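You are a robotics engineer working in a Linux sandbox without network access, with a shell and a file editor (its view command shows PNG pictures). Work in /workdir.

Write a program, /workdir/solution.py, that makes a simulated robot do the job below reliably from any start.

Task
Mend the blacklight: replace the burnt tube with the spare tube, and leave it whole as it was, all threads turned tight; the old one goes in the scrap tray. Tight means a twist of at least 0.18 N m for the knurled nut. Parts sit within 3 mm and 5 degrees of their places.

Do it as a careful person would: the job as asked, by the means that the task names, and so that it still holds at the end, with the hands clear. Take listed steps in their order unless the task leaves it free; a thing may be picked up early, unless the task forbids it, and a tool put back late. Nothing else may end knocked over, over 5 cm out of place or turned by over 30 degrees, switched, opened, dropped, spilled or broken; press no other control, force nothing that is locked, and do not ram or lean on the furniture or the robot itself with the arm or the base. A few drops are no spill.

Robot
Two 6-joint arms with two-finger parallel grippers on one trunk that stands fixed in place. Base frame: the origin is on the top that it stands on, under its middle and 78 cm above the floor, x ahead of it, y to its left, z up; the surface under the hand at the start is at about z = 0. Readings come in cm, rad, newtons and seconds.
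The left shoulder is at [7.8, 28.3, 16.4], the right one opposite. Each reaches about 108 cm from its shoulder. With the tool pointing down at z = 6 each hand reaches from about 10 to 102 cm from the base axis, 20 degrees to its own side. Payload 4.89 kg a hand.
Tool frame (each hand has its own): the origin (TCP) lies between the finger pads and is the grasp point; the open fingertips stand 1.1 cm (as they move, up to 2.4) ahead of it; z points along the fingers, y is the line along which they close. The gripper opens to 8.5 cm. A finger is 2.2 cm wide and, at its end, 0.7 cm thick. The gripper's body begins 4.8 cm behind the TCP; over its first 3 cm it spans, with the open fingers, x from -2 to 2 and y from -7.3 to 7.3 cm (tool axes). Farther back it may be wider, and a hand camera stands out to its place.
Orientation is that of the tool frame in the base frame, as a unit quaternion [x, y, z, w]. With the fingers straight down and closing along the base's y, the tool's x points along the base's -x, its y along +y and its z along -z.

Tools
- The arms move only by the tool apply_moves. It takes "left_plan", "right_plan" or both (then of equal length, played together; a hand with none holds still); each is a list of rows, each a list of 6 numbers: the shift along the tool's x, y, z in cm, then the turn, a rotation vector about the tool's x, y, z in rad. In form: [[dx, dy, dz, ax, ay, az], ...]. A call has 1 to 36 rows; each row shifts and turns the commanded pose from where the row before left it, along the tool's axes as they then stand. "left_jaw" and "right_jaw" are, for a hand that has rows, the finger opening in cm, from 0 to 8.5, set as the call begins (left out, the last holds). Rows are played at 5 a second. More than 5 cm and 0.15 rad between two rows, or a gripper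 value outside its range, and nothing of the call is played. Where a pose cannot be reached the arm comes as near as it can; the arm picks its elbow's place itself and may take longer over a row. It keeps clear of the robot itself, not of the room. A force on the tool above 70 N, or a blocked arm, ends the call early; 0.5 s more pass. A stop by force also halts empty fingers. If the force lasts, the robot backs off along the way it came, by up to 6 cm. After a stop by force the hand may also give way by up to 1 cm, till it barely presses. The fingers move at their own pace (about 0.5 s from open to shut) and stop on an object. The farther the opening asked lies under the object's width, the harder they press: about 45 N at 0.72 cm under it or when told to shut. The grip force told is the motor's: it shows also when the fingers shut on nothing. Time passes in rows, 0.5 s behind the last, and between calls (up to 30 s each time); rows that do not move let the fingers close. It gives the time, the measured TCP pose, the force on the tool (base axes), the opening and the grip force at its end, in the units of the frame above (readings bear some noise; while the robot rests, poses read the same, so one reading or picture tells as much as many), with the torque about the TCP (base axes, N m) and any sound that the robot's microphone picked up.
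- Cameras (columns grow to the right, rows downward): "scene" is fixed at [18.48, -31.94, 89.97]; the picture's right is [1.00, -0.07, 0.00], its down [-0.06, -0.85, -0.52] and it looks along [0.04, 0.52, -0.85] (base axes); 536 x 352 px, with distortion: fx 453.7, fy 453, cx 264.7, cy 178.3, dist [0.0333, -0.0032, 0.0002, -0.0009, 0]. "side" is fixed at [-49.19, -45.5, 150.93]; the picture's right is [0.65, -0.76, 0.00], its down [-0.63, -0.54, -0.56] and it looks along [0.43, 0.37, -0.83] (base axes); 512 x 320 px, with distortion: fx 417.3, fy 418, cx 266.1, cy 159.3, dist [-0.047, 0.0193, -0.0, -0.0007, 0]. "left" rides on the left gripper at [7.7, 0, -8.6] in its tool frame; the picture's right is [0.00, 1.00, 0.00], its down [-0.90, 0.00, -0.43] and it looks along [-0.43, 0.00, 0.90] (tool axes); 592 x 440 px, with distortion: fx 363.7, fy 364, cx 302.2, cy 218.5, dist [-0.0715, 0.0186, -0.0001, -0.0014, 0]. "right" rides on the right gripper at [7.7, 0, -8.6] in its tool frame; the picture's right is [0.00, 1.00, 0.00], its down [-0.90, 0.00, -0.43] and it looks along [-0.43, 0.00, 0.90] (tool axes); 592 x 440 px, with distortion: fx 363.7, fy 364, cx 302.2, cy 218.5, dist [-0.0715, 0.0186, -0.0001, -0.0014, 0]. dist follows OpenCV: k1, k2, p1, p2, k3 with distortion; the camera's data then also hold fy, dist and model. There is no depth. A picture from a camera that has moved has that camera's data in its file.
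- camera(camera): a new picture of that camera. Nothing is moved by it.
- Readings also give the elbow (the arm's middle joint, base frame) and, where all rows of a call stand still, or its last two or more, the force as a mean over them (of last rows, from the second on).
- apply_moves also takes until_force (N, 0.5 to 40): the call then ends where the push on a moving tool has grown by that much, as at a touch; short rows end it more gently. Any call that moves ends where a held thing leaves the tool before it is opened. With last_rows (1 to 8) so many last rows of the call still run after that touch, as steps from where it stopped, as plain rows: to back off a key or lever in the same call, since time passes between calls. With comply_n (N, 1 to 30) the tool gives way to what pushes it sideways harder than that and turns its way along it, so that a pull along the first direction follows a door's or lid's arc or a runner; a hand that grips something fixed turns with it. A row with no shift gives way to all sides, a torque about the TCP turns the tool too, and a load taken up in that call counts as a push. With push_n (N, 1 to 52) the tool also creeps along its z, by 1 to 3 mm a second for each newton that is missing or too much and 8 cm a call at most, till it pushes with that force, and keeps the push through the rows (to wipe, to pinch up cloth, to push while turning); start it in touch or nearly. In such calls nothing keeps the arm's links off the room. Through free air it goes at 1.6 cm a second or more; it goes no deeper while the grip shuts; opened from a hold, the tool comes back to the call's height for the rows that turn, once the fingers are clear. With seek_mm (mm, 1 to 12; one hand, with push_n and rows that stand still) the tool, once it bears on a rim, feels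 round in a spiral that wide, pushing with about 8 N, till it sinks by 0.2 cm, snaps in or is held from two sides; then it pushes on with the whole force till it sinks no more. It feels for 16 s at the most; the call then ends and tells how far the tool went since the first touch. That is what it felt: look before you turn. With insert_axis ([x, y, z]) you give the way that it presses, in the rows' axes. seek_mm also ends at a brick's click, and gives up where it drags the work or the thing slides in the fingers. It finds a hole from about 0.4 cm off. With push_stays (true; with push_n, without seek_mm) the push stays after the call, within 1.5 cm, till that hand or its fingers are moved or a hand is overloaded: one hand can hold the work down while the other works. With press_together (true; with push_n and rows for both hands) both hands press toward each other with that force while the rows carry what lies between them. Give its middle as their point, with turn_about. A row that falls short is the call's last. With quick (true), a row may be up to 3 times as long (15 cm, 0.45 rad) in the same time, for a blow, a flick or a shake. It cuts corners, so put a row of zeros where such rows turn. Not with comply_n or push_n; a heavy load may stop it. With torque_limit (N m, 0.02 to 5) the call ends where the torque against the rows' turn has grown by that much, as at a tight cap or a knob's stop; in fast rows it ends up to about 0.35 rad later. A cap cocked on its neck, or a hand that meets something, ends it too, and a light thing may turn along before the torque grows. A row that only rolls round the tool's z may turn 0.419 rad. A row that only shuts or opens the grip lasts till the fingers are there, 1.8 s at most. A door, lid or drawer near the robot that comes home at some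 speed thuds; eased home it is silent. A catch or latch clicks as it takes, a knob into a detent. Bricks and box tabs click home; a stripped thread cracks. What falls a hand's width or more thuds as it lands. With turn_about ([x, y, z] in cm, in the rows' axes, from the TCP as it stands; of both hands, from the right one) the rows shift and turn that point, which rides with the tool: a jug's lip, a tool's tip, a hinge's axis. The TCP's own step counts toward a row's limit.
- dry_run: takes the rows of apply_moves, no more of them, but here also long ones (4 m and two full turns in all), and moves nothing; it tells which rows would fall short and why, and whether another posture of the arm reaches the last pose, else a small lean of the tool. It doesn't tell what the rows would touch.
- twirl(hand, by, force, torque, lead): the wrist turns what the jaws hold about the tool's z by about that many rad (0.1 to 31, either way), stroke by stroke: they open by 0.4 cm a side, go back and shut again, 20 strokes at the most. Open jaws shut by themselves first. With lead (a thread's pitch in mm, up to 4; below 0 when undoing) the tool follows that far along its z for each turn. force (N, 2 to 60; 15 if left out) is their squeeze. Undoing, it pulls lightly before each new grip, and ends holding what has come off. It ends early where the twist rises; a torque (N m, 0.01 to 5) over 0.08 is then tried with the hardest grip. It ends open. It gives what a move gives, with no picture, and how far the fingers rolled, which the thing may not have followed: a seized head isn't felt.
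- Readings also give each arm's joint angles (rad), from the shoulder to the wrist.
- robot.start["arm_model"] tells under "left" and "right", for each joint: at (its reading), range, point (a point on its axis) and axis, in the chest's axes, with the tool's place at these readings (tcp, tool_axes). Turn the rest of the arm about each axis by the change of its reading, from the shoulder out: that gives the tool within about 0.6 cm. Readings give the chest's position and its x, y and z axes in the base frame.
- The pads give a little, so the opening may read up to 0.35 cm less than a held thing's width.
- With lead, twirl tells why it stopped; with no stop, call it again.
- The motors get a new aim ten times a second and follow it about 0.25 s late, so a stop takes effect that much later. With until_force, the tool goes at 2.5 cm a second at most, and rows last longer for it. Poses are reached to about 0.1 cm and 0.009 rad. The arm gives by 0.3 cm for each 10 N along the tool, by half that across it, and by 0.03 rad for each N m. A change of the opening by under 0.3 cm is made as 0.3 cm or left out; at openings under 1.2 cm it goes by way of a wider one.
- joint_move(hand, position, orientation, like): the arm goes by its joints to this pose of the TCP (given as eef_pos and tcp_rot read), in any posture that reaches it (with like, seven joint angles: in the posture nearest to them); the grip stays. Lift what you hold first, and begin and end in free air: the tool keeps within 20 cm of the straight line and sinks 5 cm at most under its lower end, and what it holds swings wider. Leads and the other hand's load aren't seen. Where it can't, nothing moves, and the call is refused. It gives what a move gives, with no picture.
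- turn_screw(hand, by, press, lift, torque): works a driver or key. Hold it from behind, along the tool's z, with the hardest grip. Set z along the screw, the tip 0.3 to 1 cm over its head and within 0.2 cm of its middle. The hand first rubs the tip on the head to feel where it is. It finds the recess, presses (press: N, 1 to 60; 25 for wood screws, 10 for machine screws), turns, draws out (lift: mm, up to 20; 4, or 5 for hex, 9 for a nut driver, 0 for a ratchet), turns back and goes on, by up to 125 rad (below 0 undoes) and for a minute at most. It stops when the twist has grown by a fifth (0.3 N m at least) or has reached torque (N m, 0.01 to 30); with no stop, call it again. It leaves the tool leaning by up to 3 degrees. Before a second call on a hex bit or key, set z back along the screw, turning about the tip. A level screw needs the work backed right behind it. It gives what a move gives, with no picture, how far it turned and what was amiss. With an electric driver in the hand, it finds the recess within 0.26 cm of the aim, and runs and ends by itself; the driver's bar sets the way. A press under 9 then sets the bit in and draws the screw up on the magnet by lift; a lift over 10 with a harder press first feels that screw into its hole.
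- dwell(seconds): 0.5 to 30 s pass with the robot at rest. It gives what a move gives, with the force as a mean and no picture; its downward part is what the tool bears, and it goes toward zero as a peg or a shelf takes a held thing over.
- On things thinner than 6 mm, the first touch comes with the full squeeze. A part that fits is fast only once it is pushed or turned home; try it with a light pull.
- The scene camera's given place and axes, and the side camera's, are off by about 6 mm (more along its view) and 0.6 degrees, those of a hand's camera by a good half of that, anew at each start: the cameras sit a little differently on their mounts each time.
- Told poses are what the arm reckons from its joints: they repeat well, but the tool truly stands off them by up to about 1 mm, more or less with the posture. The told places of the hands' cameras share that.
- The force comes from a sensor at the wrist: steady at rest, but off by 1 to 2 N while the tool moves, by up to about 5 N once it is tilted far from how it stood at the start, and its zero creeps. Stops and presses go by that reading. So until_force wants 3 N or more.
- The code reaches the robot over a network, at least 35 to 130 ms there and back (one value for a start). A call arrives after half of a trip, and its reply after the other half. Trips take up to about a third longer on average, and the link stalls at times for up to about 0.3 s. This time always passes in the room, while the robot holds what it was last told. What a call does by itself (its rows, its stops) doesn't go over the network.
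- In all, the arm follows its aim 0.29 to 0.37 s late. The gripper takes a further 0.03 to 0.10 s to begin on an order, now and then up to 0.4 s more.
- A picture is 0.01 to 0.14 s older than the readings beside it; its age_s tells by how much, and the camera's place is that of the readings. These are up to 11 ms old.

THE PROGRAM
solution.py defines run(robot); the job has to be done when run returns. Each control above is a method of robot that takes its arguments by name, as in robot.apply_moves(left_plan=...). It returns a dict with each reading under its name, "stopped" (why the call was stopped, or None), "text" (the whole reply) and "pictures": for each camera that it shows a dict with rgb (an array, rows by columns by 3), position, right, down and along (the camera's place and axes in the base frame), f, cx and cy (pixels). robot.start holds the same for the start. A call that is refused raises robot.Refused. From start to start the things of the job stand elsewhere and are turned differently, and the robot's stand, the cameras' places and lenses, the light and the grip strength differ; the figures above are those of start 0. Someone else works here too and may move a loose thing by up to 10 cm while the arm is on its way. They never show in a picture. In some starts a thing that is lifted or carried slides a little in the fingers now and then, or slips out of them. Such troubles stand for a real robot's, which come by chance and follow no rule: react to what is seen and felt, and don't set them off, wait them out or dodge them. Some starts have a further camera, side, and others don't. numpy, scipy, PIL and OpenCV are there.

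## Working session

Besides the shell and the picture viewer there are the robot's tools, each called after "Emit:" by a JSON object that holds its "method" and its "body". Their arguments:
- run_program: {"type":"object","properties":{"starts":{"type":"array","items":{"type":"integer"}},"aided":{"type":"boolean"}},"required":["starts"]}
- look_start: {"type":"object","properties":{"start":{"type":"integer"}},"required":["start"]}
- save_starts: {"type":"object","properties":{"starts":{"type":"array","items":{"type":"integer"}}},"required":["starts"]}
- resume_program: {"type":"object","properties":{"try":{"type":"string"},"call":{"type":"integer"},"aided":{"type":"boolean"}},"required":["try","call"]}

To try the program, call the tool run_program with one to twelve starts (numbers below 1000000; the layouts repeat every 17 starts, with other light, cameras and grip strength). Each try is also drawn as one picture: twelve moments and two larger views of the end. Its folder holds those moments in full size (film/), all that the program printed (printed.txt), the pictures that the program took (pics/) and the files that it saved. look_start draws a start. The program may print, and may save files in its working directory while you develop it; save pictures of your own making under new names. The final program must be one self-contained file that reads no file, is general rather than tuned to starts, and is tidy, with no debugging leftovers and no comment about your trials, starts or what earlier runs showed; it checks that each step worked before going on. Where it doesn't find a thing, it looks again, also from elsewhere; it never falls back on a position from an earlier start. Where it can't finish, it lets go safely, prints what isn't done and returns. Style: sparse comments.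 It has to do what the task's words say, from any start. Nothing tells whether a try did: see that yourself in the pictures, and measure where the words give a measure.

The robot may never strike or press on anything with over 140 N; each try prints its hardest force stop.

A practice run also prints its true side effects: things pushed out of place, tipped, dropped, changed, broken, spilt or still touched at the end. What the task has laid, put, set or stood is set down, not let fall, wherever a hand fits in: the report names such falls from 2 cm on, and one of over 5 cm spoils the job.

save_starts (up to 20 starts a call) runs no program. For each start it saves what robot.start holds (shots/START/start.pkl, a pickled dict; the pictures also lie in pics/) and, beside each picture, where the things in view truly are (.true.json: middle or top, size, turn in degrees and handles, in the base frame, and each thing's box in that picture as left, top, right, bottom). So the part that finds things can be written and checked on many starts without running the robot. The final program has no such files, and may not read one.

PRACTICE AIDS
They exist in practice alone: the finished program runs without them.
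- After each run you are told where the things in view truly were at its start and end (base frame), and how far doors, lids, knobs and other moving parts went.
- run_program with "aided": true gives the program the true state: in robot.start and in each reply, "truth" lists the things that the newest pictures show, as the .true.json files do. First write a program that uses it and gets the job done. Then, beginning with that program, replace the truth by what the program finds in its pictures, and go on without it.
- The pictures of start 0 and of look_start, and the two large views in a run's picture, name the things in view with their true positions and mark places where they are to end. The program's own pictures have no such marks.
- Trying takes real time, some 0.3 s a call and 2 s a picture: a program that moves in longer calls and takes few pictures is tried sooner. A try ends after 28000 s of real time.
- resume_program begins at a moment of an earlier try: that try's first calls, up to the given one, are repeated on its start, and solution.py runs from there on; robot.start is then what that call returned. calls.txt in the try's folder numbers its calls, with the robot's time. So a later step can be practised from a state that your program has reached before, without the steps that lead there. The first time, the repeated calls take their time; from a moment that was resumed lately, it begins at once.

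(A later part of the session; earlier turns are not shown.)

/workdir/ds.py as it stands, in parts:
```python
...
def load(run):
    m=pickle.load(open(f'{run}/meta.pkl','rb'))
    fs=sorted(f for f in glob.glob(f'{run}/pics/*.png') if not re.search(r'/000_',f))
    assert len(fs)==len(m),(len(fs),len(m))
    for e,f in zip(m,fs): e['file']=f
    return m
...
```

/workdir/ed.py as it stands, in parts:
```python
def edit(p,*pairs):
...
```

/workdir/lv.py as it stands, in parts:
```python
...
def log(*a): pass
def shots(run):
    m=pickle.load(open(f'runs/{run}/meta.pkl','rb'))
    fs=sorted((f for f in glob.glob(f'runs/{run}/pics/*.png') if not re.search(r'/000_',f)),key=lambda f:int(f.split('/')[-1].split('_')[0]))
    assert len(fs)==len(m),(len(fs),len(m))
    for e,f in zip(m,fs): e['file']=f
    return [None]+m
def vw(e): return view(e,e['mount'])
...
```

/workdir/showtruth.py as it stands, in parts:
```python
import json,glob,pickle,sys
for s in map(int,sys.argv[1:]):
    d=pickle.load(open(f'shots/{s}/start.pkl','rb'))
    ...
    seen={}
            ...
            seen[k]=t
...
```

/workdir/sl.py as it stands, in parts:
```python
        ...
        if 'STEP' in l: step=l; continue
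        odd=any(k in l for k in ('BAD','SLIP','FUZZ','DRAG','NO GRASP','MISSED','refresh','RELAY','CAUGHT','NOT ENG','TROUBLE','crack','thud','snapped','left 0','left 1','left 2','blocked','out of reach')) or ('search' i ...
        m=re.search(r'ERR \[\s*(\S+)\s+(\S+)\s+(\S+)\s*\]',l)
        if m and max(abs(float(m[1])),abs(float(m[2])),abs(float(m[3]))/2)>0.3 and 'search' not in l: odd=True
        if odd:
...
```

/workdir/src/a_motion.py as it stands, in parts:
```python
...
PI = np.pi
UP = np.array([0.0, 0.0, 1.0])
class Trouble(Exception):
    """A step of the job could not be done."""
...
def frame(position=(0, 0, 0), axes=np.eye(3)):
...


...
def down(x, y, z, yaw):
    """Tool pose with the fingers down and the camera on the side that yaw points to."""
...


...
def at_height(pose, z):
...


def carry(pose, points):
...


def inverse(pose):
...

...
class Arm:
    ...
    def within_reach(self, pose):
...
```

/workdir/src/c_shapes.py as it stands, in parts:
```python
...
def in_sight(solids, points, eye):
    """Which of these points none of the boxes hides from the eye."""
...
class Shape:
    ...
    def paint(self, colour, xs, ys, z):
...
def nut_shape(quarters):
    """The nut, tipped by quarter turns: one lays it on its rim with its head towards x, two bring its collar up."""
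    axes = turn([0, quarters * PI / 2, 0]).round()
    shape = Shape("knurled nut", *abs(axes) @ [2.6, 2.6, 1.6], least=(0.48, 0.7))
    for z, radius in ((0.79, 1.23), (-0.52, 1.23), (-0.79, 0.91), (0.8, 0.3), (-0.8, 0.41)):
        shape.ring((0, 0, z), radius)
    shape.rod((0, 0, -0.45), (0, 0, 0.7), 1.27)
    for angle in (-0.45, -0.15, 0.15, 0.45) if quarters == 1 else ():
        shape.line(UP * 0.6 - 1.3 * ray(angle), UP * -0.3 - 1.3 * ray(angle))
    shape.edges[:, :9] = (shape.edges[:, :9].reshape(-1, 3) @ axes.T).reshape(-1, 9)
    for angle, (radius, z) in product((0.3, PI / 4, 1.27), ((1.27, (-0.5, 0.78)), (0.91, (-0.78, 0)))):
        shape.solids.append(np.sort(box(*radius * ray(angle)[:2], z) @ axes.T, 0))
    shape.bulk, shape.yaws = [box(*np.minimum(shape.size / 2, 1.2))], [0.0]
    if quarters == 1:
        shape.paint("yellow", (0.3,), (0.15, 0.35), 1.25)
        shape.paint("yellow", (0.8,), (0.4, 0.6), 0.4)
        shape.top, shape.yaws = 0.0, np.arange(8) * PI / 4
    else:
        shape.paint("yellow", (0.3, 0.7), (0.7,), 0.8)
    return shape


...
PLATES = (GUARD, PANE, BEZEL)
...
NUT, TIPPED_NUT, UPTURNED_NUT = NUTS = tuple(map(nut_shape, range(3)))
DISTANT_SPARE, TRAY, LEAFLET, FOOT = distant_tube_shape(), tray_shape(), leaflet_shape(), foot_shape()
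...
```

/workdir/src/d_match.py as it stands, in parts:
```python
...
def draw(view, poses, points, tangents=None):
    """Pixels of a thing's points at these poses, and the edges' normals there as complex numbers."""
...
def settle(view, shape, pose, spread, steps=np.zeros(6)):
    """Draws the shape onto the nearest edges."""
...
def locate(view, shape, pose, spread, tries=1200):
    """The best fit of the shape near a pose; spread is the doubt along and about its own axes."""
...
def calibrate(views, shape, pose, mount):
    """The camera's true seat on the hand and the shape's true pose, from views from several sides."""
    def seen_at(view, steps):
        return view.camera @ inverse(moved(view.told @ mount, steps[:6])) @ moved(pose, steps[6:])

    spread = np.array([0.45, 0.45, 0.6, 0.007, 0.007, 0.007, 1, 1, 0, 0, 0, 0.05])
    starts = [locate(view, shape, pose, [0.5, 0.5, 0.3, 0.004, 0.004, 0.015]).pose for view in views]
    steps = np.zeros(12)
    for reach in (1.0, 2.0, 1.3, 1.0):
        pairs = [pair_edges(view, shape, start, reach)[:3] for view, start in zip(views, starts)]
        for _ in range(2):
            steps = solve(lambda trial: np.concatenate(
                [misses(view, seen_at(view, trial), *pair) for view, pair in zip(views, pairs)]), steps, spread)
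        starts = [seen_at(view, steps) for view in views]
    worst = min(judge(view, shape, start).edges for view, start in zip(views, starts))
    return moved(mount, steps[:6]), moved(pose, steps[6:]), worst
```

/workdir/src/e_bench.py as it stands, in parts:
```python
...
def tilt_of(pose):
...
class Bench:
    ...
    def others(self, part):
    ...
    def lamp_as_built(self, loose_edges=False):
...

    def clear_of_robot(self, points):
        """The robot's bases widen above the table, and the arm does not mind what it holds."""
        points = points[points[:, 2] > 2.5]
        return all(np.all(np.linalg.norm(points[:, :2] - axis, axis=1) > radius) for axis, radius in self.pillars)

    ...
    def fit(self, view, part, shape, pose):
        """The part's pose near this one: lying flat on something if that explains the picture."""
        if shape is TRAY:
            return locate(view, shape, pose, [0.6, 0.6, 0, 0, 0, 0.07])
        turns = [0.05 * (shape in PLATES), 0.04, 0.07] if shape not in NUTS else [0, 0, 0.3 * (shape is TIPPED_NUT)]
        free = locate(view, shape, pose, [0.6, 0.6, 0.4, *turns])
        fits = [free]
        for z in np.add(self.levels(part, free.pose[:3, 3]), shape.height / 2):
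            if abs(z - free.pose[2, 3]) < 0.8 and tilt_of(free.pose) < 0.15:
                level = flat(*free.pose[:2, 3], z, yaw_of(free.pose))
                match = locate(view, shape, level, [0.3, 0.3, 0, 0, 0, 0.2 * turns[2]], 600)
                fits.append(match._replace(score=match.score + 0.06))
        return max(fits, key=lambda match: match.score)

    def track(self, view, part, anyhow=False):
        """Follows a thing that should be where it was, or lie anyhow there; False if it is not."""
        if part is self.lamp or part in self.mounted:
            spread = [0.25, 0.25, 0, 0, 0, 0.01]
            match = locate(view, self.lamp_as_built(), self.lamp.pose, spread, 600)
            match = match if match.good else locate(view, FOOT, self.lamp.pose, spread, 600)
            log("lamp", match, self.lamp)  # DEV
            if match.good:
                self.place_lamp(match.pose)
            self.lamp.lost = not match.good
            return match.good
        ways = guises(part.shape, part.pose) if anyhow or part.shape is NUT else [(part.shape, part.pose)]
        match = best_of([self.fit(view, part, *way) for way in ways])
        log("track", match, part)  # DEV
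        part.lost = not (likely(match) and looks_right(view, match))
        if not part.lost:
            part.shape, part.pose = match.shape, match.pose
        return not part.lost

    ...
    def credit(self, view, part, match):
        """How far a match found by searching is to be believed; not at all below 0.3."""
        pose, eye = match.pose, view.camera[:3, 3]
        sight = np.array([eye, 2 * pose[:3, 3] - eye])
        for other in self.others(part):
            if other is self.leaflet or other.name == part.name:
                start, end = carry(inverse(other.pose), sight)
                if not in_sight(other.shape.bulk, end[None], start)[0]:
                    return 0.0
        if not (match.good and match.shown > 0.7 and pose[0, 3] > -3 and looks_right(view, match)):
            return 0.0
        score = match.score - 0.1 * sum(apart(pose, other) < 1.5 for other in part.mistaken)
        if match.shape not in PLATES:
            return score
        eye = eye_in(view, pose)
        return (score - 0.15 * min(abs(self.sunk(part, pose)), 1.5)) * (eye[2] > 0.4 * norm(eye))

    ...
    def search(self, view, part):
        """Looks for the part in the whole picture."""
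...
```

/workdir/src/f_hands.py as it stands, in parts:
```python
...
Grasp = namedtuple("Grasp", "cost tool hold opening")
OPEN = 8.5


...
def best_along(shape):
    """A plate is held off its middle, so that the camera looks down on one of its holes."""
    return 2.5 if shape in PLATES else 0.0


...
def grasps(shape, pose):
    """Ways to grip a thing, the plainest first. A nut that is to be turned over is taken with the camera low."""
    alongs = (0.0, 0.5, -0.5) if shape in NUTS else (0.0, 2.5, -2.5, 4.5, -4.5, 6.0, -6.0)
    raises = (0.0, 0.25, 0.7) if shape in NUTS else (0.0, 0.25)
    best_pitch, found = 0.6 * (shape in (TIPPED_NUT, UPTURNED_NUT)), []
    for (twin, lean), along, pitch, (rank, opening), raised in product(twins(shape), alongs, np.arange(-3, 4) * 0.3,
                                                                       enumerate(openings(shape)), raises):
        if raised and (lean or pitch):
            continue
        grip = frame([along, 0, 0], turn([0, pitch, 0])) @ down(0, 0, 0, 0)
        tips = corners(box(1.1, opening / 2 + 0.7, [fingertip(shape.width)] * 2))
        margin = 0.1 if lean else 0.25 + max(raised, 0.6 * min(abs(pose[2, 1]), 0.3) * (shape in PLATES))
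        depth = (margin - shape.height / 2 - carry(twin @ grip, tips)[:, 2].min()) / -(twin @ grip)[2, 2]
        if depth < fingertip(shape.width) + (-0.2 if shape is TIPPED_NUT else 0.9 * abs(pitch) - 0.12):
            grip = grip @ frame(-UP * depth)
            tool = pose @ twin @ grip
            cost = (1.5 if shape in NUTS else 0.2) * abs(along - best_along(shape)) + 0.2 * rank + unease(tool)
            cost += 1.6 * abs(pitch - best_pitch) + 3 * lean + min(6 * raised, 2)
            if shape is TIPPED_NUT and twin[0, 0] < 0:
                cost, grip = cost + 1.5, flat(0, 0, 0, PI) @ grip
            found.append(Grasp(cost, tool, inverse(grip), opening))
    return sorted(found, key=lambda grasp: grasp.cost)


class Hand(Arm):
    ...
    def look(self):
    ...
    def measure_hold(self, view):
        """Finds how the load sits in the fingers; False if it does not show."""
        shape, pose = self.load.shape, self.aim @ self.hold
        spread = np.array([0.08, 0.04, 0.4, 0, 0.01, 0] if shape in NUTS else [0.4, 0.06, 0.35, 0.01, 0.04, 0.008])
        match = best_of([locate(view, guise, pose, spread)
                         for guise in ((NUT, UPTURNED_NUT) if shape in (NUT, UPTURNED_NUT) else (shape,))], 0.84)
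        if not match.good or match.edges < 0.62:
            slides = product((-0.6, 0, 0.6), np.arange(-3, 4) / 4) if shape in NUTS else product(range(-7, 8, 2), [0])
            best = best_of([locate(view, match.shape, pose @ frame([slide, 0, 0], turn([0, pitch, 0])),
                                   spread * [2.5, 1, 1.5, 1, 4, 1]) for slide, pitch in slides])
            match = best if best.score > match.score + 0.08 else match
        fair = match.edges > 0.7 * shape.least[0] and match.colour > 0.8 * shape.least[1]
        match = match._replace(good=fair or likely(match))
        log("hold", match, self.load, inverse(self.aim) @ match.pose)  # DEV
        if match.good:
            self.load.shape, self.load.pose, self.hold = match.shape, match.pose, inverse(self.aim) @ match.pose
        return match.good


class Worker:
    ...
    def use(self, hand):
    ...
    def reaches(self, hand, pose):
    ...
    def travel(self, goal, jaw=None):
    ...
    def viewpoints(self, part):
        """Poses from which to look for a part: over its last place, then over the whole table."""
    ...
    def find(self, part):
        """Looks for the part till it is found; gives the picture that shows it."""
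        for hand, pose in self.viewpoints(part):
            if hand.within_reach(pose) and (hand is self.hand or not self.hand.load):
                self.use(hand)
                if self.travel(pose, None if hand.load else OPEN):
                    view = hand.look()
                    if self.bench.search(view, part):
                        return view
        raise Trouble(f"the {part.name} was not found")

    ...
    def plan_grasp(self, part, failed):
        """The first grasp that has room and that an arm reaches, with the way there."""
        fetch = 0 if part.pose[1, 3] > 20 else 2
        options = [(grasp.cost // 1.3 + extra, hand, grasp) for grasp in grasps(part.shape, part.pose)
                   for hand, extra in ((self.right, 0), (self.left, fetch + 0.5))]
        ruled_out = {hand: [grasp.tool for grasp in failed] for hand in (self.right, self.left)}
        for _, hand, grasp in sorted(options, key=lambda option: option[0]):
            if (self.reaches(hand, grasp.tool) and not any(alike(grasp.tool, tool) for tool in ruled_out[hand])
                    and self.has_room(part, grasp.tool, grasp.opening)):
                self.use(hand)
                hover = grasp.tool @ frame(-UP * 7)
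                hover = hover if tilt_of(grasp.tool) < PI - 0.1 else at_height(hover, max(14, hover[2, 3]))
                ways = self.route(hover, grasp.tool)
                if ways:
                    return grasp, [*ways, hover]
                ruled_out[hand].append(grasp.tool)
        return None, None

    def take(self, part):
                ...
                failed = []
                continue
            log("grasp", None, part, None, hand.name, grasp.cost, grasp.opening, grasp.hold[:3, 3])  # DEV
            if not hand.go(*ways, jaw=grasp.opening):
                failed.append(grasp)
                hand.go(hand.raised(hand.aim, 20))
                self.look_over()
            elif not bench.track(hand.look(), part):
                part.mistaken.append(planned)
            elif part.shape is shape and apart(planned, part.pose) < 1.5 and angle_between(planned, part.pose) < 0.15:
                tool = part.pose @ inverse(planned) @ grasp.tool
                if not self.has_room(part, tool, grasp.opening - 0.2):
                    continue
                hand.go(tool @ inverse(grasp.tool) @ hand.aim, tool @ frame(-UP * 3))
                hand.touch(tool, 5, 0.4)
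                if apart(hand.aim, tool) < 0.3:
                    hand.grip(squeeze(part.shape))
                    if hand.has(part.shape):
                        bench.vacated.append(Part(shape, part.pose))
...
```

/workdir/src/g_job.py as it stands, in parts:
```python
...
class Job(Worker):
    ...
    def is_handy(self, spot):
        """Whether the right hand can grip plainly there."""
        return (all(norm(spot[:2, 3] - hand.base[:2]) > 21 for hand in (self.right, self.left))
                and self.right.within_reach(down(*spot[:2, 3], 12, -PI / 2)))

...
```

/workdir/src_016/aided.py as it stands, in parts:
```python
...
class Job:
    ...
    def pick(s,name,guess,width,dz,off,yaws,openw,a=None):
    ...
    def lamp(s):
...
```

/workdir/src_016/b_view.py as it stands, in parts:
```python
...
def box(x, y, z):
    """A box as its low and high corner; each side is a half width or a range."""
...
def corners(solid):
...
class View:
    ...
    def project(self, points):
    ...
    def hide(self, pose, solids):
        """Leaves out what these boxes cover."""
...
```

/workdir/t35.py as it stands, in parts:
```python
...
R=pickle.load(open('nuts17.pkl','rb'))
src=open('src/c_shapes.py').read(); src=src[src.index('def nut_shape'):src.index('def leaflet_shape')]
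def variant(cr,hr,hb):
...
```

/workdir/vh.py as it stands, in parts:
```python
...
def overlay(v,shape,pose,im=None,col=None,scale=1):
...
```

View /workdir/v/a.png

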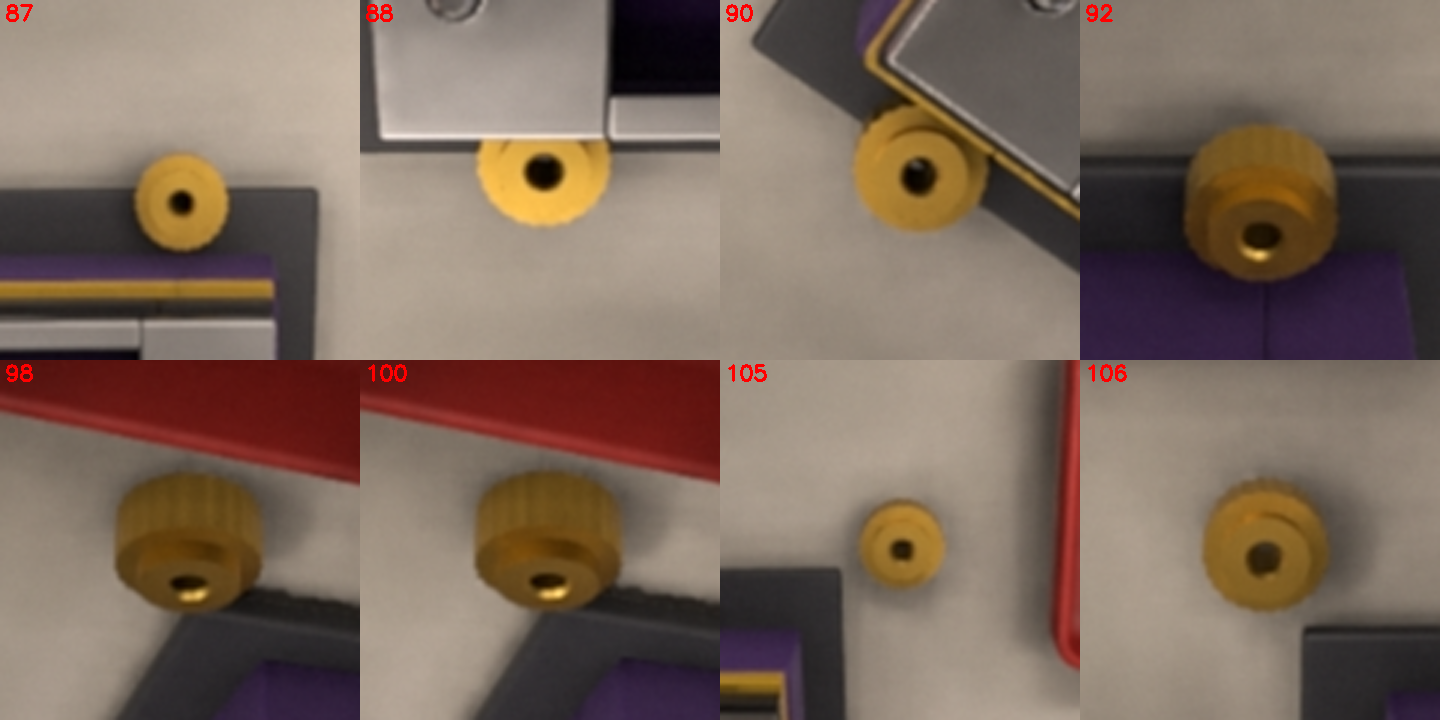

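```bash
cd /workdir && cat > t39.py <<'E'
from lv import *
S=shots('019_start2')
for n,p in ((98,(23.43,-8.65,.8)),(92,(22.5,-2.8,1.7)),(105,(23.6,-8.76,.8)),(88,(22.5,-2.8,1.7))):
    v=vw(S[n]); px=draw(v,frame(p),UPTURNED_NUT.spots['yellow'])
    grey = np.median(v.rgb[:260][v.rgb[:260].mean(2) > np.percentile(v.rgb[:260].mean(2), 55)], 0)
    c=np.array([v.pick(v.rgb[...,i],px) for i in range(3)]).T
    L=np.log((c+8)/(grey+8)); print(n,grey); print(np.c_[c,L[:,0]-L[:,1],L[:,1]-L[:,2],v.pick(v.colours['yellow'],px)])
v=vw(S[98]); L=np.log((v.rgb[150,330]+8)/(grey+8)); print(v.rgb[150,330],L[0]-L[1],L[1]-L[2])
E
python3 t39.py
```

```text
98 [145.241 132.56  118.365]
[[ 95.563  73.438  43.607   0.154   0.35    0.349]
 [ 99.668  70.324  26.577   0.232   0.711   1.   ]
 [144.199 129.662 113.43    0.014   0.019   0.   ]
 [102.025  68.15   18.285   0.282   0.957   1.   ]
 [ 58.906  50.753  44.122   0.044   0.013   0.   ]
 [ 90.433  59.936  21.944   0.284   0.713   1.   ]
 [ 77.354  57.643  31.947   0.176   0.39    0.551]
 [100.464  70.968  27.651   0.231   0.689   1.   ]]
92 [137.741 125.418 112.333]
[[ 92.624  61.657  21.628   0.279   0.752   1.   ]
 [ 89.989  58.939  19.498   0.293   0.786   1.   ]
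 [ 98.666  62.214  11.881   0.33    1.159   1.   ]
 [130.708  82.89   16.661   0.334   1.201   1.   ]
 [ 57.258  34.962  23.133   0.33    0.219   0.   ]
 [ 66.45   44.853  31.623   0.254   0.185   0.   ]
 [ 87.101  56.861  20.773   0.294   0.71    1.   ]
 [ 88.182  59.021  21.687   0.273   0.711   1.   ]]
105 [170.543 156.08  141.378]
[[151.768 111.804  41.853   0.203   0.783   1.   ]
 [169.386 125.981  47.269   0.196   0.792   1.   ]
 [151.698 110.296  40.723   0.216   0.793   1.   ]
 [174.006 128.062  47.705   0.206   0.799   1.   ]
 [133.843  99.397  38.405   0.194   0.745   1.   ]
 [155.146 115.746  48.19    0.192   0.696   1.   ]
 [149.819 111.337  43.31    0.195   0.75    1.   ]
 [163.408 121.189  46.231   0.198   0.774   1.   ]]
88 [174.243 160.031 144.63 ]
[[237.787 182.425  73.283   0.174   0.755   1.   ]
 [243.355 186.73   75.139   0.174   0.755   1.   ]
 [242.125 186.3    77.322   0.171   0.727   1.   ]
 [250.315 193.08   81.959   0.169   0.708   1.   ]
 [187.408 161.256 128.588   0.062   0.118   0.   ]
 [208.238 177.38  135.296   0.073   0.161   0.   ]
 [214.993 165.294  65.442   0.171   0.762   1.   ]
 [230.93  177.314  70.858   0.173   0.758   1.   ]]
[96.27  20.274 16.084] 1.2238388 0.06428492
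```

```bash
cd /workdir && rm -rf src_019 && cp -r src src_019 && cat > e1.py <<'E'
from ed import edit
edit('c_shapes',('''        shape.paint("yellow", (0.3, 0.7), (0.7,), 0.8)
''','''        reach = 0.5 if quarters else 0.7
        shape.paint("yellow", (0.3, reach), (reach,), 0.8)
'''))
edit('e_bench',('''            spread = [0.25, 0.25, 0, 0, 0, 0.01]
            match = locate(view, self.lamp_as_built(), self.lamp.pose, spread, 600)
            match = match if match.good else locate(view, FOOT, self.lamp.pose, spread, 600)
''','''            spread = np.array([0.25, 0.25, 0, 0, 0, 0.01])
            for shape in (self.lamp_as_built(), FOOT):
                stayed, match = settle(view, shape, self.lamp.pose, spread), locate(view, shape, self.lamp.pose, spread)
                match = stayed if stayed.good and stayed.edges > match.edges - 0.1 else match
                if match.good:
                    break
'''),
('''    def clear_of_robot(self, points):''','''    def shows(self, part, eye):
        """Whether no known thing hides the part's top from the eye."""
        points = np.vstack([eye, carry(part.pose, corners(box(*part.shape.size[:2] * 0.35, [part.shape.top] * 2)))])
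        sights = [(other.shape.bulk, carry(inverse(other.pose), points)) for other in self.others(part)]
        return all(in_sight(bulk, local[1:], local[0]).all() for bulk, local in sights)

    def clear_of_robot(self, points):'''))
edit('f_hands',('''    """A plate is held off its middle, so that the camera looks down on one of its holes."""
    return 2.5 if shape in PLATES else 0.0''','''    """A plate is held off its middle, so that the camera looks past its end."""
    return 3.0 if shape in PLATES else 0.0'''),
('(0.0, 2.5, -2.5, 4.5, -4.5, 6.0, -6.0)','(0.0, 1.5, -1.5, 3.0, -3.0, 4.5, -4.5, 6.0, -6.0)'),
('''        if not match.good or match.edges < 0.62:''','''        if not match.good or match.edges < (0.7 if shape in PLATES else 0.62):'''),
(('''        for hand, pose in self.viewpoints(part):''','''        raise Trouble(f"the {part.name} was not found")'''),'''        for _ in range(2):
            for hand, pose in self.viewpoints(part):
                if hand.within_reach(pose) and (hand is self.hand or not self.hand.load):
                    self.use(hand)
                    if self.travel(pose, None if hand.load else OPEN):
                        view = hand.look()
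                        if hand.load:
                            view.hide(hand.load.pose, [box(*hand.load.shape.size / 2)])
                        if self.bench.search(view, part):
                            return view
            part.mistaken = []
'''),
('''                self.use(hand)
                hover = grasp.tool @ frame(-UP * 7)
                hover = hover if tilt_of(grasp.tool) < PI - 0.1 else at_height(hover, max(14, hover[2, 3]))
                ways''','''                hover = grasp.tool @ frame(-UP * 7)
                hover = hover if tilt_of(grasp.tool) < PI - 0.1 else at_height(hover, max(14, hover[2, 3]))
                if part.shape in NUTS and not self.bench.shows(part, carry(hover, CAMERA)):
                    continue
                self.use(hand)
                ways'''),
('OPEN = 8.5\n','OPEN, CAMERA = 8.5, (7.7, 0, -8.6)\n'),
('''                part.mistaken.append(planned)
            elif''','''                part.mistaken.append(planned)
                failed.append(grasp)
            elif'''))
E
python3 e1.py; cat ed.py; grep -n "def find" -A18 src/f_hands.py
```

```text
def edit(p,*pairs):
    p='/workdir/src/'+p+'.py'; s=open(p).read()
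    for a,b in pairs:
        if isinstance(a,tuple):
            i=s.index(a[0]); j=s.index(a[1],i) if a[1] else len(s); s=s[:i]+b+s[j:]
        else:
            assert s.count(a)==1,(a,s.count(a)); s=s.replace(a,b)
    open(p,'w').write(s)
194:    def find(self, part):
195-        """Looks for the part till it is found; gives the picture that shows it."""
196-        for _ in range(2):
197-            for hand, pose in self.viewpoints(part):
198-                if hand.within_reach(pose) and (hand is self.hand or not self.hand.load):
199-                    self.use(hand)
200-                    if self.travel(pose, None if hand.load else OPEN):
201-                        view = hand.look()
202-                        if hand.load:
203-                            view.hide(hand.load.pose, [box(*hand.load.shape.size / 2)])
204-                        if self.bench.search(view, part):
205-                            return view
206-            part.mistaken = []
207-        raise Trouble(f"the {part.name} was not found")
208-
209-    def look_over(self):
210-        """Takes a picture of the table round the lamp from high up."""
211-        self.use(self.right)
212-        if self.bench.lamp.lost:
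```

```bash
cd /workdir && sed -i "s/ or ('search' in l and 'look the' not in step)/ or ('search' in l and 'look the' not in step and not ('scrap tray #' in l and ' ok ' in l))/; s/if m and max(abs/if m and 'leaflet' not in l and max(abs/" sl.py && python3 sl.py 019 0 1 3 5 6 7 8 9 10 11 | grep -v "snapped\|CAUGHT\|STEP fit\|refresh.* ok " | cut -c1-150 | sed 's/  */ /g' | awk '/search failed/{n++; next} {if(n) print "   (search failed x" n ")"; n=0; print}' | head -100; grep -c " dry " runs/019_start8/log.txt
```

```text
== 019_start0
 264.2 STEP put the burnt tube in the scrap tray
 285.1 track scrap tray #37 ok e0.76 c0.96 s0.53 at [25.07 -8.42 1.3 ] y89.9 t0.0 ERR [0.07 0.58 0. ] -0.1 tt0
 311.0 grasp spare tube left 0.622 3.400 [ 0. -0. 2.24]
 317.8 track spare tube #40 BAD e0.08 c0.55 s1.00 at [22.25 55.24 0.8 ] y7.0 t0.0 ERR [-4.25 5.84 0. ] -62.0 tt156
 324.1 search spare tube #41 ok e0.99 c0.99 s1.00 at [26.66 49.06 0.8 ] y72.8 t0.0 ERR [ 0.06 -0.14 -0. ] -0.2 tt127
 354.0 RELAY spare tube
 539.1 STEP screw a nut on tight
 550.1 hold knurled nut/I #81 BAD e0.18 c0.97 s0.77 at [16.74 4.76 4.21] y-89.9 t29.2 ERR [-0.26 0.26 -0.59] -0.0 tt0 rel [-0.24 0.13 2.47]
 621.0 STEP check the result
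 625.5 search blacklight #85 ok e0.90 c0.96 s1.00 at [18.12 20.07 0. ] y89.8 t0.0 ERR [0.02 0.07 0. ] -0.2 tt0
== 019_start1
 623.5 STEP check the result
 630.5 search blacklight #80 ok e0.82 c0.96 s1.00 at [13.1 4.7 0. ] y89.6 t0.0 ERR [ 0.1 -0.1 0. ] 0.6 tt0
== 019_start10
 435.8 STEP screw a nut on tight
 447.6 RELAY knurled nut
 550.5 STEP screw a nut on tight
 563.3 hold knurled nut/U #81 BAD e0.19 c0.97 s0.66 at [28.27 -3.27 9.45] y-71.9 t0.0 ERR [-0.13 -0.17 -0.05] -0.0 tt0 rel [0.02 0.08 1.9 ]
 712.1 STEP check the result
 719.1 search blacklight #85 ok e0.82 c0.96 s1.00 at [13.07 14.99 0. ] y89.4 t0.0 ERR [-0.03 0.09 0. ] -0.6 tt0
== 019_start11
 245.0 STEP take the tube guard off
 259.9 SLIP
 262.6 search tube guard #31 ok e0.71 c0.99 s1.00 at [18.06 -0.02 5. ] y90.0 t0.0 ERR [ 0.06 -0.02 0. ] -0.0 tt0
 379.0 STEP put the filter pane back
 614.4 STEP check the result
 619.4 search blacklight #91 ok e0.89 c0.93 s1.00 at [18.05 -0.02 0. ] y90.0 t0.0 ERR [-0.05 -0.02 0. ] -0.0 tt0
== 019_start3
 266.6 STEP put the burnt tube in the scrap tray
 286.7 track scrap tray #37 ok e0.71 c0.95 s0.57 at [ 25.02 -28.34 1.3 ] y90.0 t0.0 ERR [0.02 0.66 0. ] -0.0 tt0
 477.7 STEP screw a nut on tight
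 489.3 hold knurled nut/I #75 BAD e0.27 c0.85 s0.69 at [ 33.45 -15.44 5.05] y-89.9 t0.0 ERR [-0.15 0.06 0.25] -0.0 tt0 rel [0.05 0.04 1.62]
 568.3 STEP check the result
 573.2 search blacklight #78 ok e0.89 c0.94 s1.00 at [17.82 -0.07 0. ] y90.0 t0.0 ERR [-0.18 0.03 0. ] 0.0 tt0
== 019_start5
 269.4 STEP put the burnt tube in the scrap tray
 289.6 track scrap tray #37 ok e0.75 c0.96 s0.51 at [ 19.95 -23.38 1.3 ] y90.0 t0.0 ERR [-0.05 0.62 0. ] 0.0 tt0
 576.5 STEP check the result
 581.0 search blacklight #79 ok e0.81 c0.96 s1.00 at [12.88 5.07 0. ] y89.9 t0.0 ERR [-0.02 0.07 0. ] -0.1 tt0
== 019_start6
 324.0 NO GRASP spare tube
   (search failed x4)
 382.0 search spare tube #49 ok e0.79 c0.65 s0.71 at [25.65 50.82 0.8 ] y92.9 t0.0 ERR [-0.05 -0.18 0. ] 0.9 tt0
 406.8 grasp spare tube left 0.486 3.400 [ 0. -0. 2.24]
 423.2 RELAY spare tube
 434.5 grasp spare tube left 0.520 3.400 [ 0. -0. 2.08]
 436.9 grasp spare tube left 1.388 3.400 [ 4.3 -0. 3.57]
 439.6 NO GRASP spare tube
 479.9 search spare tube #57 ok e0.86 c0.99 s1.00 at [28.67 41.17 0.79] y90.3 t0.0 ERR [ 0.07 0.27 -0.01] 0.3 tt18
 479.9 grasp spare tube left 0.521 3.400 [ 0. -0. 2.08]
 486.6 grasp spare tube left 1.388 3.400 [ 4.3 -0. 3.57]
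 489.4 NO GRASP spare tube
 529.2 search spare tube #61 ok e0.83 c0.99 s1.00 at [28.69 41.22 0.79] y90.4 t0.1 ERR [ 0.09 0.32 -0.01] 0.4 tt18
 529.2 grasp spare tube left 0.521 3.400 [ 0. -0. 2.08]
 535.6 grasp spare tube left 1.388 3.400 [ 4.3 -0. 3.57]
 545.1 RELAY spare tube
 755.3 STEP screw a nut on tight
 767.2 MISSED knurled nut
 768.8 track knurled nut/U #99 BAD e0.00 c0.03 s1.00 at [22.61 0.4 0.8 ] y0.0 t0.0 ERR [ 1.31 -8. 0. ] 0.0 tt0
 773.1 search knurled nut/U #100 ok e0.85 c0.97 s1.00 at [21.29 8.29 0.8 ] y0.0 t0.0 ERR [-0.01 -0.11 0. ] 0.0 tt0
 874.6 STEP check the result
 879.4 search blacklight #106 ok e0.81 c0.96 s1.00 at [12.9 14.88 0. ] y90.0 t0.0 ERR [-0.1 -0.02 0. ] 0.0 tt0
== 019_start7
 270.1 STEP put the burnt tube in the scrap tray
 291.6 track scrap tray #37 ok e0.79 c0.97 s0.48 at [ 20.12 -28.09 1.3 ] y90.0 t0.0 ERR [0.12 0.91 0. ] -0.0 tt0
 338.3 STEP put the tube guard back
 349.8 lamp blacklight #48 ok e0.70 c0.82 s0.36 at [13.51 -0.02 0. ] y-89.8 t0.0 ERR [ 0.51 -0.02 0. ] 0.2 tt0
 382.5 STEP put the lamp bezel back
 393.8 SLIP
 396.4 search lamp bezel #63 ok e0.88 c0.99 s0.89 at [23.73 -0.47 0.4 ] y85.1 t0.0 ERR [0.13 0.03 0. ] 0.1 tt0
 600.9 STEP check the result
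 605.7 search blacklight #82 ok e0.83 c0.96 s1.00 at [13.11 -0.04 0. ] y89.6 t0.0 ERR [0.01 0.06 0. ] 0.6 tt0
== 019_start8
 329.8 grasp spare tube left 2.166 3.400 [ 1.55 -0. 4.93]
 341.1 track spare tube #40 ok e0.62 c0.94 s1.00 at [17.9 42.99 0.8 ] y80.1 t0.0 ERR [-0.6 -0.01 0. ] -0.9 tt0
 345.1 MISSED spare tube
 346.4 track spare tube #41 ok e0.72 c0.94 s1.00 at [17.89 42.98 0.93] y80.0 t1.0 ERR [-0.61 -0.02 0.13] -1.0 tt0
 391.4 grasp spare tube left 2.576 3.400 [ 2.8 -0. 6.5]
 403.0 track spare tube #42 ok e0.69 c0.94 s1.00 at [17.88 42.94 0.86] y80.0 t1.1 ERR [-0.62 -0.06 0.06] -1.0 tt0
 412.4 hold spare tube #43 ok e0.54 c0.89 s0.86 at [19.18 42.98 4.93] y-99.4 t0.7 ERR [-0.52 -0.12 0.03] -1.4 tt3 rel [2.86 0.17 6.6 ]
 412.4 RELAY spare tube
 415.2 hold spare tube #44 ok e0.61 c0.94 s0.82 at [31.71 31.17 4.79] y-89.6 t0.6 ERR [-0.49 -0.23 -0.01] -0.6 tt3 rel [2.86 0.27 6.63]
 422.6 track spare tube #45 ok e0.62 c0.81 s1.00 at [31.77 31.18 0.77] y-89.9 t1.4 ERR [-0.53 -0.22 -0.03] 0.1 tt0
 689.5 STEP check the result
 694.0 search blacklight #84 ok e0.90 c0.94 s1.00 at [17.92 14.88 0. ] y89.9 t0.0 ERR [-0.08 -0.02 0. ] -0.1 tt0
== 019_start9
 270.9 STEP put the burnt tube in the scrap tray
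 307.0 search burnt tube #40 ok e0.55 c0.73 s1.00 at [ 20.06 -23.99 1.2 ] y89.2 t0.0 ERR [0.06 0.01 0. ] -0.8 tt0
 332.9 hold spare tube #42 ok e0.55 c0.68 s0.39 at [10.32 27.25 4.68] y167.1 t0.1 ERR [ 0.42 -0.05 -0.12] 0.1 tt0 rel [4.46 0.09 2.06]
 332.9 RELAY spare tube
 515.7 STEP screw a nut on tight
 540.6 NOT ENGAGED knurled nut
 626.2 STEP check the result
 630.0 search blacklight #84 ok e0.82 c0.96 s1.00 at [13.14 4.9 0. ] y89.4 t0.0 ERR [ 0.04 -0. 0. ] 0.4 tt0
303
```

```bash
cd /workdir && awk '$1>=300 && $1<=560' runs/019_start6/log.txt | cut -c1-260 | sed 's/  */ /g; s/ e\[[^]]*\] F/ F/; s/ T\[[^]]*\]//' | awk '/ dry /{n++; if(n<=1) print; next} {if(n>1) print "   (dry x" n ")"; n=0; print substr($0,1,170)}' | head -90; python3 showtruth.py 6 2>/dev/null | head -20
```

```text
 301.5 mv r [13. 14.9 8.04] y-90 F[0.6 0.1 0.3] o1.92 g0.1 
 303.9 mv r [13. 14.88 5.13] y-90 F[ 0.7 -0.4 0.8] o1.92 g0.1 
 305.3 mv r [12.96 14.88 5.14] y-90 F[-0.16 -0.42 0.74] o1.55 g17.2 
 307.4 mv r [12.97 14.87 5.89] y-90 F[ 0.9 -0.7 -0.2] o1.55 g17.1 heard: pop
 309.0 mv r [12.98 14.88 11.4 ] y-90 F[ 0.5 -0.3 -0.7] o1.55 g17.1 
 309.0 hold burnt tube #40 ok e0.74 c0.79 s0.52 at [12.92 14.86 9.41] y-90.2 t1.7 ERR [-0.08 -0.04 -0.09] -0.2 tt0 rel [0.02 0.05 2.01]
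 311.9 mv r [ 20.03 -14.02 11.57] y-90 F[0.8 0. 0.4] o1.55 g17.2 
 311.9 hold burnt tube #41 ok e0.75 c0.78 s0.49 at [ 19.99 -14.05 9.5 ] y-89.8 t0.7 ERR [-0.01 -0.05 -0.2 ] 0.2 tt2 rel [-0. 0.04 2.02]
 311.9 track scrap tray #41 ok e0.74 c0.93 s0.65 at [ 19.96 -13.72 1.3 ] y90.1 t0.0 ERR [-0.04 0.28 0. ] 0.1 tt0
 313.9 mv r [ 20. -13.69 4.45] y-90 F[ 1.2 -0.6 0.5] o1.55 g17.5 
 315.8 mv r [ 20.07 -13.62 3.32] y-90 F[ 0.7 -0.8 -0.2] o1.55 g17.6 STOP stopped in row 6 (right hand): the force on the tool changed by as much as was asked; the 
 316.9 mv r [ 20.07 -13.61 3.32] y-90 F[ 0.73 -0.58 -0.02] o3.35 g0.0 
 319.1 mv r [ 20.01 -13.57 14. ] y-90 F[ 0.4 -0.5 0. ] o3.35 g0.0 
 319.1 track burnt tube #42 ok e0.55 c0.85 s1.00 at [ 20.08 -13.75 1.2 ] y91.3 t0.0 ERR [-0.02 -0.05 0. ] 1.3 tt0
 324.0 mv r [ 20.98 -13.74 26.02] y-0 F[ 0.45 -0.52 0.28] o8.53 g0.1 
 324.0 search scrap tray #43 ok e0.72 c0.99 s1.00 at [ 20.04 -14.06 1.3 ] y90.1 t0.0 ERR [ 0.04 -0.06 0. ] 0.1 tt0
 324.0 track burnt tube #43 ok e0.56 c0.78 s1.00 at [ 20.09 -13.66 1.2 ] y90.3 t0.0 ERR [-0.01 0.04 0. ] 0.3 tt0
 324.0 STEP fit the spare tube
 324.0 NO GRASP spare tube
 332.6 mv r [21.97 14.87 40.04] y-0 F[ 0.17 -0.04 0.78] o8.53 g0.0 
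 332.6 leaflet leaflet #44 ok e0.78 c0.68 s0.82 at [38.85 10.32 0. ] y-83.8 t0.0 ERR [ -0.05 0.12 -13.3 ] 0.2 tt0
 335.1 mv r [14. 14.09 25.99] y0 F[ 0.55 -0.06 -0.4 ] o8.53 g0.0 
 335.1 search failed spare tube
 344.2 mv r [14.01 14.09 25.97] y180 F[ 0.55 -0.42 0.52] o8.53 g0.0 
 344.2 search failed spare tube
 353.3 mv r [14. 14.1 32.98] y-0 F[ 0.35 -0.96 0.24] o8.53 g0.0 
 353.3 search failed spare tube
 367.6 mv r [14. 14.1 33.02] y180 F[ 0.7 -0.47 -0.22] o8.53 g0.1 
 367.6 search failed spare tube
 382.0 mv r [25.99 14.89 40.95] y0 F[ 0.47 -0.55 0.29] o8.53 g0.0 
 382.0 search spare tube #49 ok e0.79 c0.65 s0.71 at [25.65 50.82 0.8 ] y92.9 t0.0 ERR [-0.05 -0.18 0. ] 0.9 tt0
 399.0 mv r [-19.05 -36.05 60.06] y0 F[ 0.8 -0.3 0.2] o8.53 g0.1 
 405.7 mv l [28.02 22. 40.05] y-0 F[-0.6 -0.5 0.9] o8.53 g0.0 
 406.8 mv l [28.03 21.96 40.04] y-0 F[-0.3 -0.2 1.1] o8.53 g0.1 
 406.8 grasp spare tube left 0.486 3.400 [ 0. -0. 2.24]
 416.4 mv l [25.52 53.6 9.64] y-87 F[-1.1 -0.7 0.8] o3.35 g0.1 
 416.4 track spare tube #50 ok e0.59 c0.85 s1.00 at [25.85 51.04 0.8 ] y92.3 t0.0 ERR [0.15 0.04 0. ] 0.3 tt0
 418.1 mv l [25.83 52.6 5.8 ] y-88 F[-1.1 -0.2 0.6] o3.35 g0.1 
 420.5 mv l [25.84 51.76 2.88] y-88 F[-0.5 -0.5 1.1] o3.35 g0.1 
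 421.8 mv l [25.84 51.76 2.87] y-88 F[-0.73 -0.34 0.92] o1.55 g17.2 
 423.2 mv l [25.82 51.73 6.93] y-88 F[-1. -0.2 0. ] o1.55 g17.2 
 423.2 hold spare tube #51 ok e0.62 c0.84 s0.49 at [25.97 50.99 4.63] y-87.4 t1.8 ERR [ 0.17 -0.01 -0.17] 0.6 tt0 rel [ 0.03 -0.11 2.4 ]
 423.2 RELAY spare tube
 425.8 mv l [29.18 41.6 7.08] y-88 F[-0.8 -0.1 0.3] o1.55 g17.4 
 425.8 hold spare tube #52 ok e0.61 c0.82 s0.50 at [29. 40.77 4.77] y-90.0 t7.5 ERR [ 0.1 -0.03 -0.23] 0.0 tt8 rel [ 0.02 -0.13 2.51]
 428.0 mv l [29.22 41.65 4.36] y-87 F[-0.7 0. 0.6] o1.55 g17.0 
 430.2 mv l [29.22 41.7 2.84] y-87 F[-0.9 -0.2 0.7] o1.55 g17.2 STOP stopped in row 5 (left hand): the force on the tool changed by as much as was asked; the c
 431.1 mv l [29.23 41.68 3. ] y-87 F[-0.6 -0.2 0.5] o1.55 g17.3 
 432.3 mv l [29.24 41.69 3. ] y-87 F[-0.76 0.03 0.55] o2.39 g0.0 
 434.5 mv l [29.54 42.69 14.02] y-87 F[-0.7 -0.1 0. ] o2.39 g0.1 
 434.5 track spare tube #53 ok e0.61 c0.85 s1.00 at [28.72 40.86 0.8 ] y-89.9 t0.0 ERR [ 0.12 -0.04 0. ] 0.1 tt18
 434.5 grasp spare tube left 0.520 3.400 [ 0. -0. 2.08]
 436.9 mv l [29.88 40.92 9.87] y-90 F[ 0. -0.2 0.4] o3.41 g0.1 
 436.9 track spare tube #54 ok e0.70 c0.81 s1.00 at [28.7 41.01 0.52] y-90.1 t1.5 ERR [ 0.1 0.11 -0.28] -0.1 tt18
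 436.9 grasp spare tube left 1.388 3.400 [ 4.3 -0. 3.57]
 439.6 mv l [28.69 48.03 9.6 ] y-90 F[-0.5 -0.2 0.9] o3.41 g0.1 
 439.6 track spare tube #55 ok e0.71 c0.94 s0.73 at [28.74 41.04 0.29] y-89.9 t0.4 ERR [ 0.14 0.14 -0.51] 0.1 tt18
 439.6 NO GRASP spare tube
 443.5 mv l [28.72 48.01 36. ] y-90 F[-0.9 0. 0. ] o3.41 g0.1 
 452.4 mv l [-19.08 36.02 59.99] y-172 F[-0.2 -0.8 0.3] o3.41 g0.0 
 457.4 mv r [25.06 -0.02 41.97] y-0 F[ 0.4 -0.3 0.2] o8.53 g0.2 
 458.5 mv r [25.01 -0.01 41.98] y0 F[ 0.6 -0.6 0.1] o8.53 g0.2 
 460.8 mv r [21.88 14.87 39.97] y0 F[ 0.41 -0.09 0.12] o8.53 g0.0 
 460.8 leaflet leaflet #56 ok e0.79 c0.66 s0.80 at [38.86 10.34 0. ] y-83.9 t0.0 ERR [ -0.04 0.14 -13.3 ] 0.1 tt0
 466.4 mv r [-19.14 -35.99 59.93] y0 F[ 0.8 -0.7 -0.3] o8.53 g0.0 
 473.1 mv l [28.04 22.05 40.08] y0 F[ 0.1 -0.3 0.5] o3.41 g0.0 
 474.3 mv l [28.02 22.02 40.08] y0 F[ 0.1 -0.2 0.4] o3.41 g0.1 
 479.9 mv l [29.73 41.05 26.04] y-0 F[0.01 0.53 0.01] o8.49 g0.1 
 479.9 search spare tube #57 ok e0.86 c0.99 s1.00 at [28.67 41.17 0.79] y90.3 t0.0 ERR [ 0.07 0.27 -0.01] 0.3 tt18
 479.9 refresh knurled nut/U #57 ok e0.82 c0.97 s1.00 at [21.22 29.49 0.8 ] y0.0 t0.0 ERR [0.22 0.39 0. ] 0.0 tt0
 479.9 grasp spare tube left 0.521 3.400 [ 0. -0. 2.08]
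 486.6 mv l [29.85 41.18 9.85] y-90 F[-0.2 -0.1 0.4] o3.41 g0.1 
 486.6 track spare tube #58 ok e0.71 c0.81 s1.00 at [28.69 41.01 0.51] y89.9 t1.6 ERR [ 0.09 0.11 -0.29] -0.1 tt18
 486.6 grasp spare tube left 1.388 3.400 [ 4.3 -0. 3.57]
 489.4 mv l [28.74 47.99 9.57] y-90 F[-0.7 -0.4 1.2] o3.41 g0.1 
 489.4 track spare tube #59 ok e0.75 c0.94 s0.72 at [28.75 41.06 0.25] y90.1 t0.3 ERR [ 0.15 0.16 -0.55] 0.1 tt18
 489.4 NO GRASP spare tube
 493.5 mv l [28.7 48.05 35.99] y-90 F[-0.8 -0.1 0.4] o3.44 g0.0 
 501.5 mv l [-19.08 36.11 59.98] y-172 F[0.1 0. 0.8] o3.41 g0.1 
 506.6 mv r [24.97 -0.01 42.02] y-0 F[ 0.4 -0.3 -0.1] o8.53 g0.0 
 507.7 mv r [24.93 -0.01 42. ] y0 F[ 0.3 -0.1 -0.3] o8.53 g0.0 
 510.0 mv r [21.85 14.89 40.02] y0 F[0.19 0.3 0.2 ] o8.53 g0.0 
 510.0 leaflet leaflet #60 ok e0.77 c0.75 s0.82 at [38.85 10.31 0. ] y-83.9 t0.0 ERR [ -0.05 0.11 -13.3 ] 0.1 tt0
 515.6 mv r [-19.05 -36.08 59.93] y0 F[ 0.3 -0.4 -0.1] o8.53 g0.0 
 522.4 mv l [27.97 22.03 40.03] y-0 F[ 0. -0.1 1.2] o3.41 g0.1 
 523.5 mv l [27.95 22.01 40.02] y-0 F[0.1 0. 1.1] o3.41 g0.2 
 529.2 mv l [29.79 41.08 26.01] y-0 F[ 0.28 0.73 -0.3 ] o8.53 g0.0 
 529.2 search spare tube #61 ok e0.83 c0.99 s1.00 at [28.69 41.22 0.79] y90.4 t0.1 ERR [ 0.09 0.32 -0.01] 0.4 tt18
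 529.2 refresh knurled nut/U #61 ok e0.77 c0.97 s1.00 at [21.24 29.47 0.8 ] y0.0 t0.0 ERR [0.24 0.37 0. ] 0.0 tt0
 529.2 grasp spare tube left 0.521 3.400 [ 0. -0. 2.08]
== start 6 L [30.7, 77.96, 29.55] [0.0, 1.0, 0.001, 0.0] R [65.34, -28.18, 27.16] [0.0, 1.0, 0.0, 0.0] chest [-0.0, 0.01, 16.4] ['scene', 'right', 'left', 'side'] scene [-10.5    2.    83.31]
    filter pane (13.0, 15.0, 5.8) [20.4, 5.0, 0.9] -90.0 0 [5.4, 6.3] {}
    knurled nut (13.0, 6.0, 7.9) [2.6, 2.6, 1.6] -90.0 0 [7.1, 8.7] {}
    knurled nut (13.0, 24.0, 7.9) [2.6, 2.6, 1.6] -90.0 0 [7.1, 8.7] {}
    lamp bezel (13.0, 15.0, 6.7) [20.4, 4.4, 0.8] -90.0 0 [6.3, 7.1] {}
    scrap (20.0, -14.0, 0.4) [20.2, 9.2] -90.0 None None {}
    spare tube (25.7, 51.0, 0.8) [14.6, 1.6, 1.6] -88.0 0 [0.0, 1.6] {}
    tube guard (13.0, 15.0, 5.0) [20.4, 5.6, 0.8] -90.0 0 [4.6, 5.4] {}
```

```bash
cd /workdir && cat > e2.py <<'E'
from ed import edit
edit('e_bench',(('''    def shows(self, part, eye):''','''    def clear_of_robot'''),'''    def shows(self, part, points, eye):
        """Whether no other known thing hides these points of the part from the eye."""
        sights = [(other.shape.bulk, carry(inverse(other.pose), [eye, *points])) for other in self.others(part)]
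        return all(in_sight(bulk, local[1:], local[0]).all() for bulk, local in sights)

'''),
('''        if match.shape not in PLATES:
            return score
''','''        if match.shape not in PLATES:
            return score * self.shows(part, [pose[:3, 3] + UP * 0.8], eye)
'''),
('''                fits.append(match._replace(score=match.score + 0.06))
''','''                fits.append(match._replace(score=match.score + 0.06))
        if fits[1:] and free.pose[2, 3] < shape.height / 2:
            del fits[0]
'''))
edit('f_hands',('''                if part.shape in NUTS and not self.bench.shows(part, carry(hover, CAMERA)):''','''                if part.shape in NUTS and not self.bench.shows(part, top, carry(hover, CAMERA)):'''),
('''        ruled_out = {hand: [grasp.tool for grasp in failed] for hand in (self.right, self.left)}
''','''        ruled_out = {hand: [grasp.tool for grasp in failed] for hand in (self.right, self.left)}
        top = part.pose[:3, 3] + corners(box(0.9, 0.9, [part.shape.height / 2] * 2))
'''))
edit('g_job',('''                and self.right.within_reach(down(*spot[:2, 3], 12, -PI / 2)))''','''                and self.reaches(self.right, down(*spot[:2, 3], 2.6, -PI / 2)))'''))
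E
python3 e2.py
cat > t40.py <<'E'
from lv import *
ims=[]
for run,n in (('019_start0',81),('019_start0',82),('019_start3',75),('019_start3',76),('019_start10',81),('019_start10',82)):
    S=shots(run); e=S[n]; v=vw(e); p=e['tool']@frame([0,0,1.87])@down(0,0,0,0); c=v.project(p[:3,3]).astype(int); r=70
    m=locate(v,NUT,p,[.08,.04,.4,0,.01,0]); print(run,n,m.edges,m.colour,m.shown)
    im=overlay(v,NUT,m.pose,scale=3)[3*(c[1]-r):3*(c[1]+r),3*(c[0]-r):3*(c[0]+r)]; ims.append(im)
cv2.imwrite('v/a.png',np.vstack([np.hstack(ims[0::2]),np.hstack(ims[1::2])]))
E
python3 t40.py
```

```text
019_start0 81 0.7091515811119321 0.9705882352941176 0.6323529411764706
019_start0 82 0.6567376895444252 0.9705882352941176 0.6176470588235294
019_start3 75 0.7124017479462091 0.9705882352941176 0.6029411764705882
019_start3 76 0.6292179620655475 0.9705882352941176 0.6323529411764706
019_start10 81 0.7126149807665565 0.9705882352941176 0.6231884057971014
019_start10 82 0.5149579182853541 0.9705882352941176 0.6086956521739131
```

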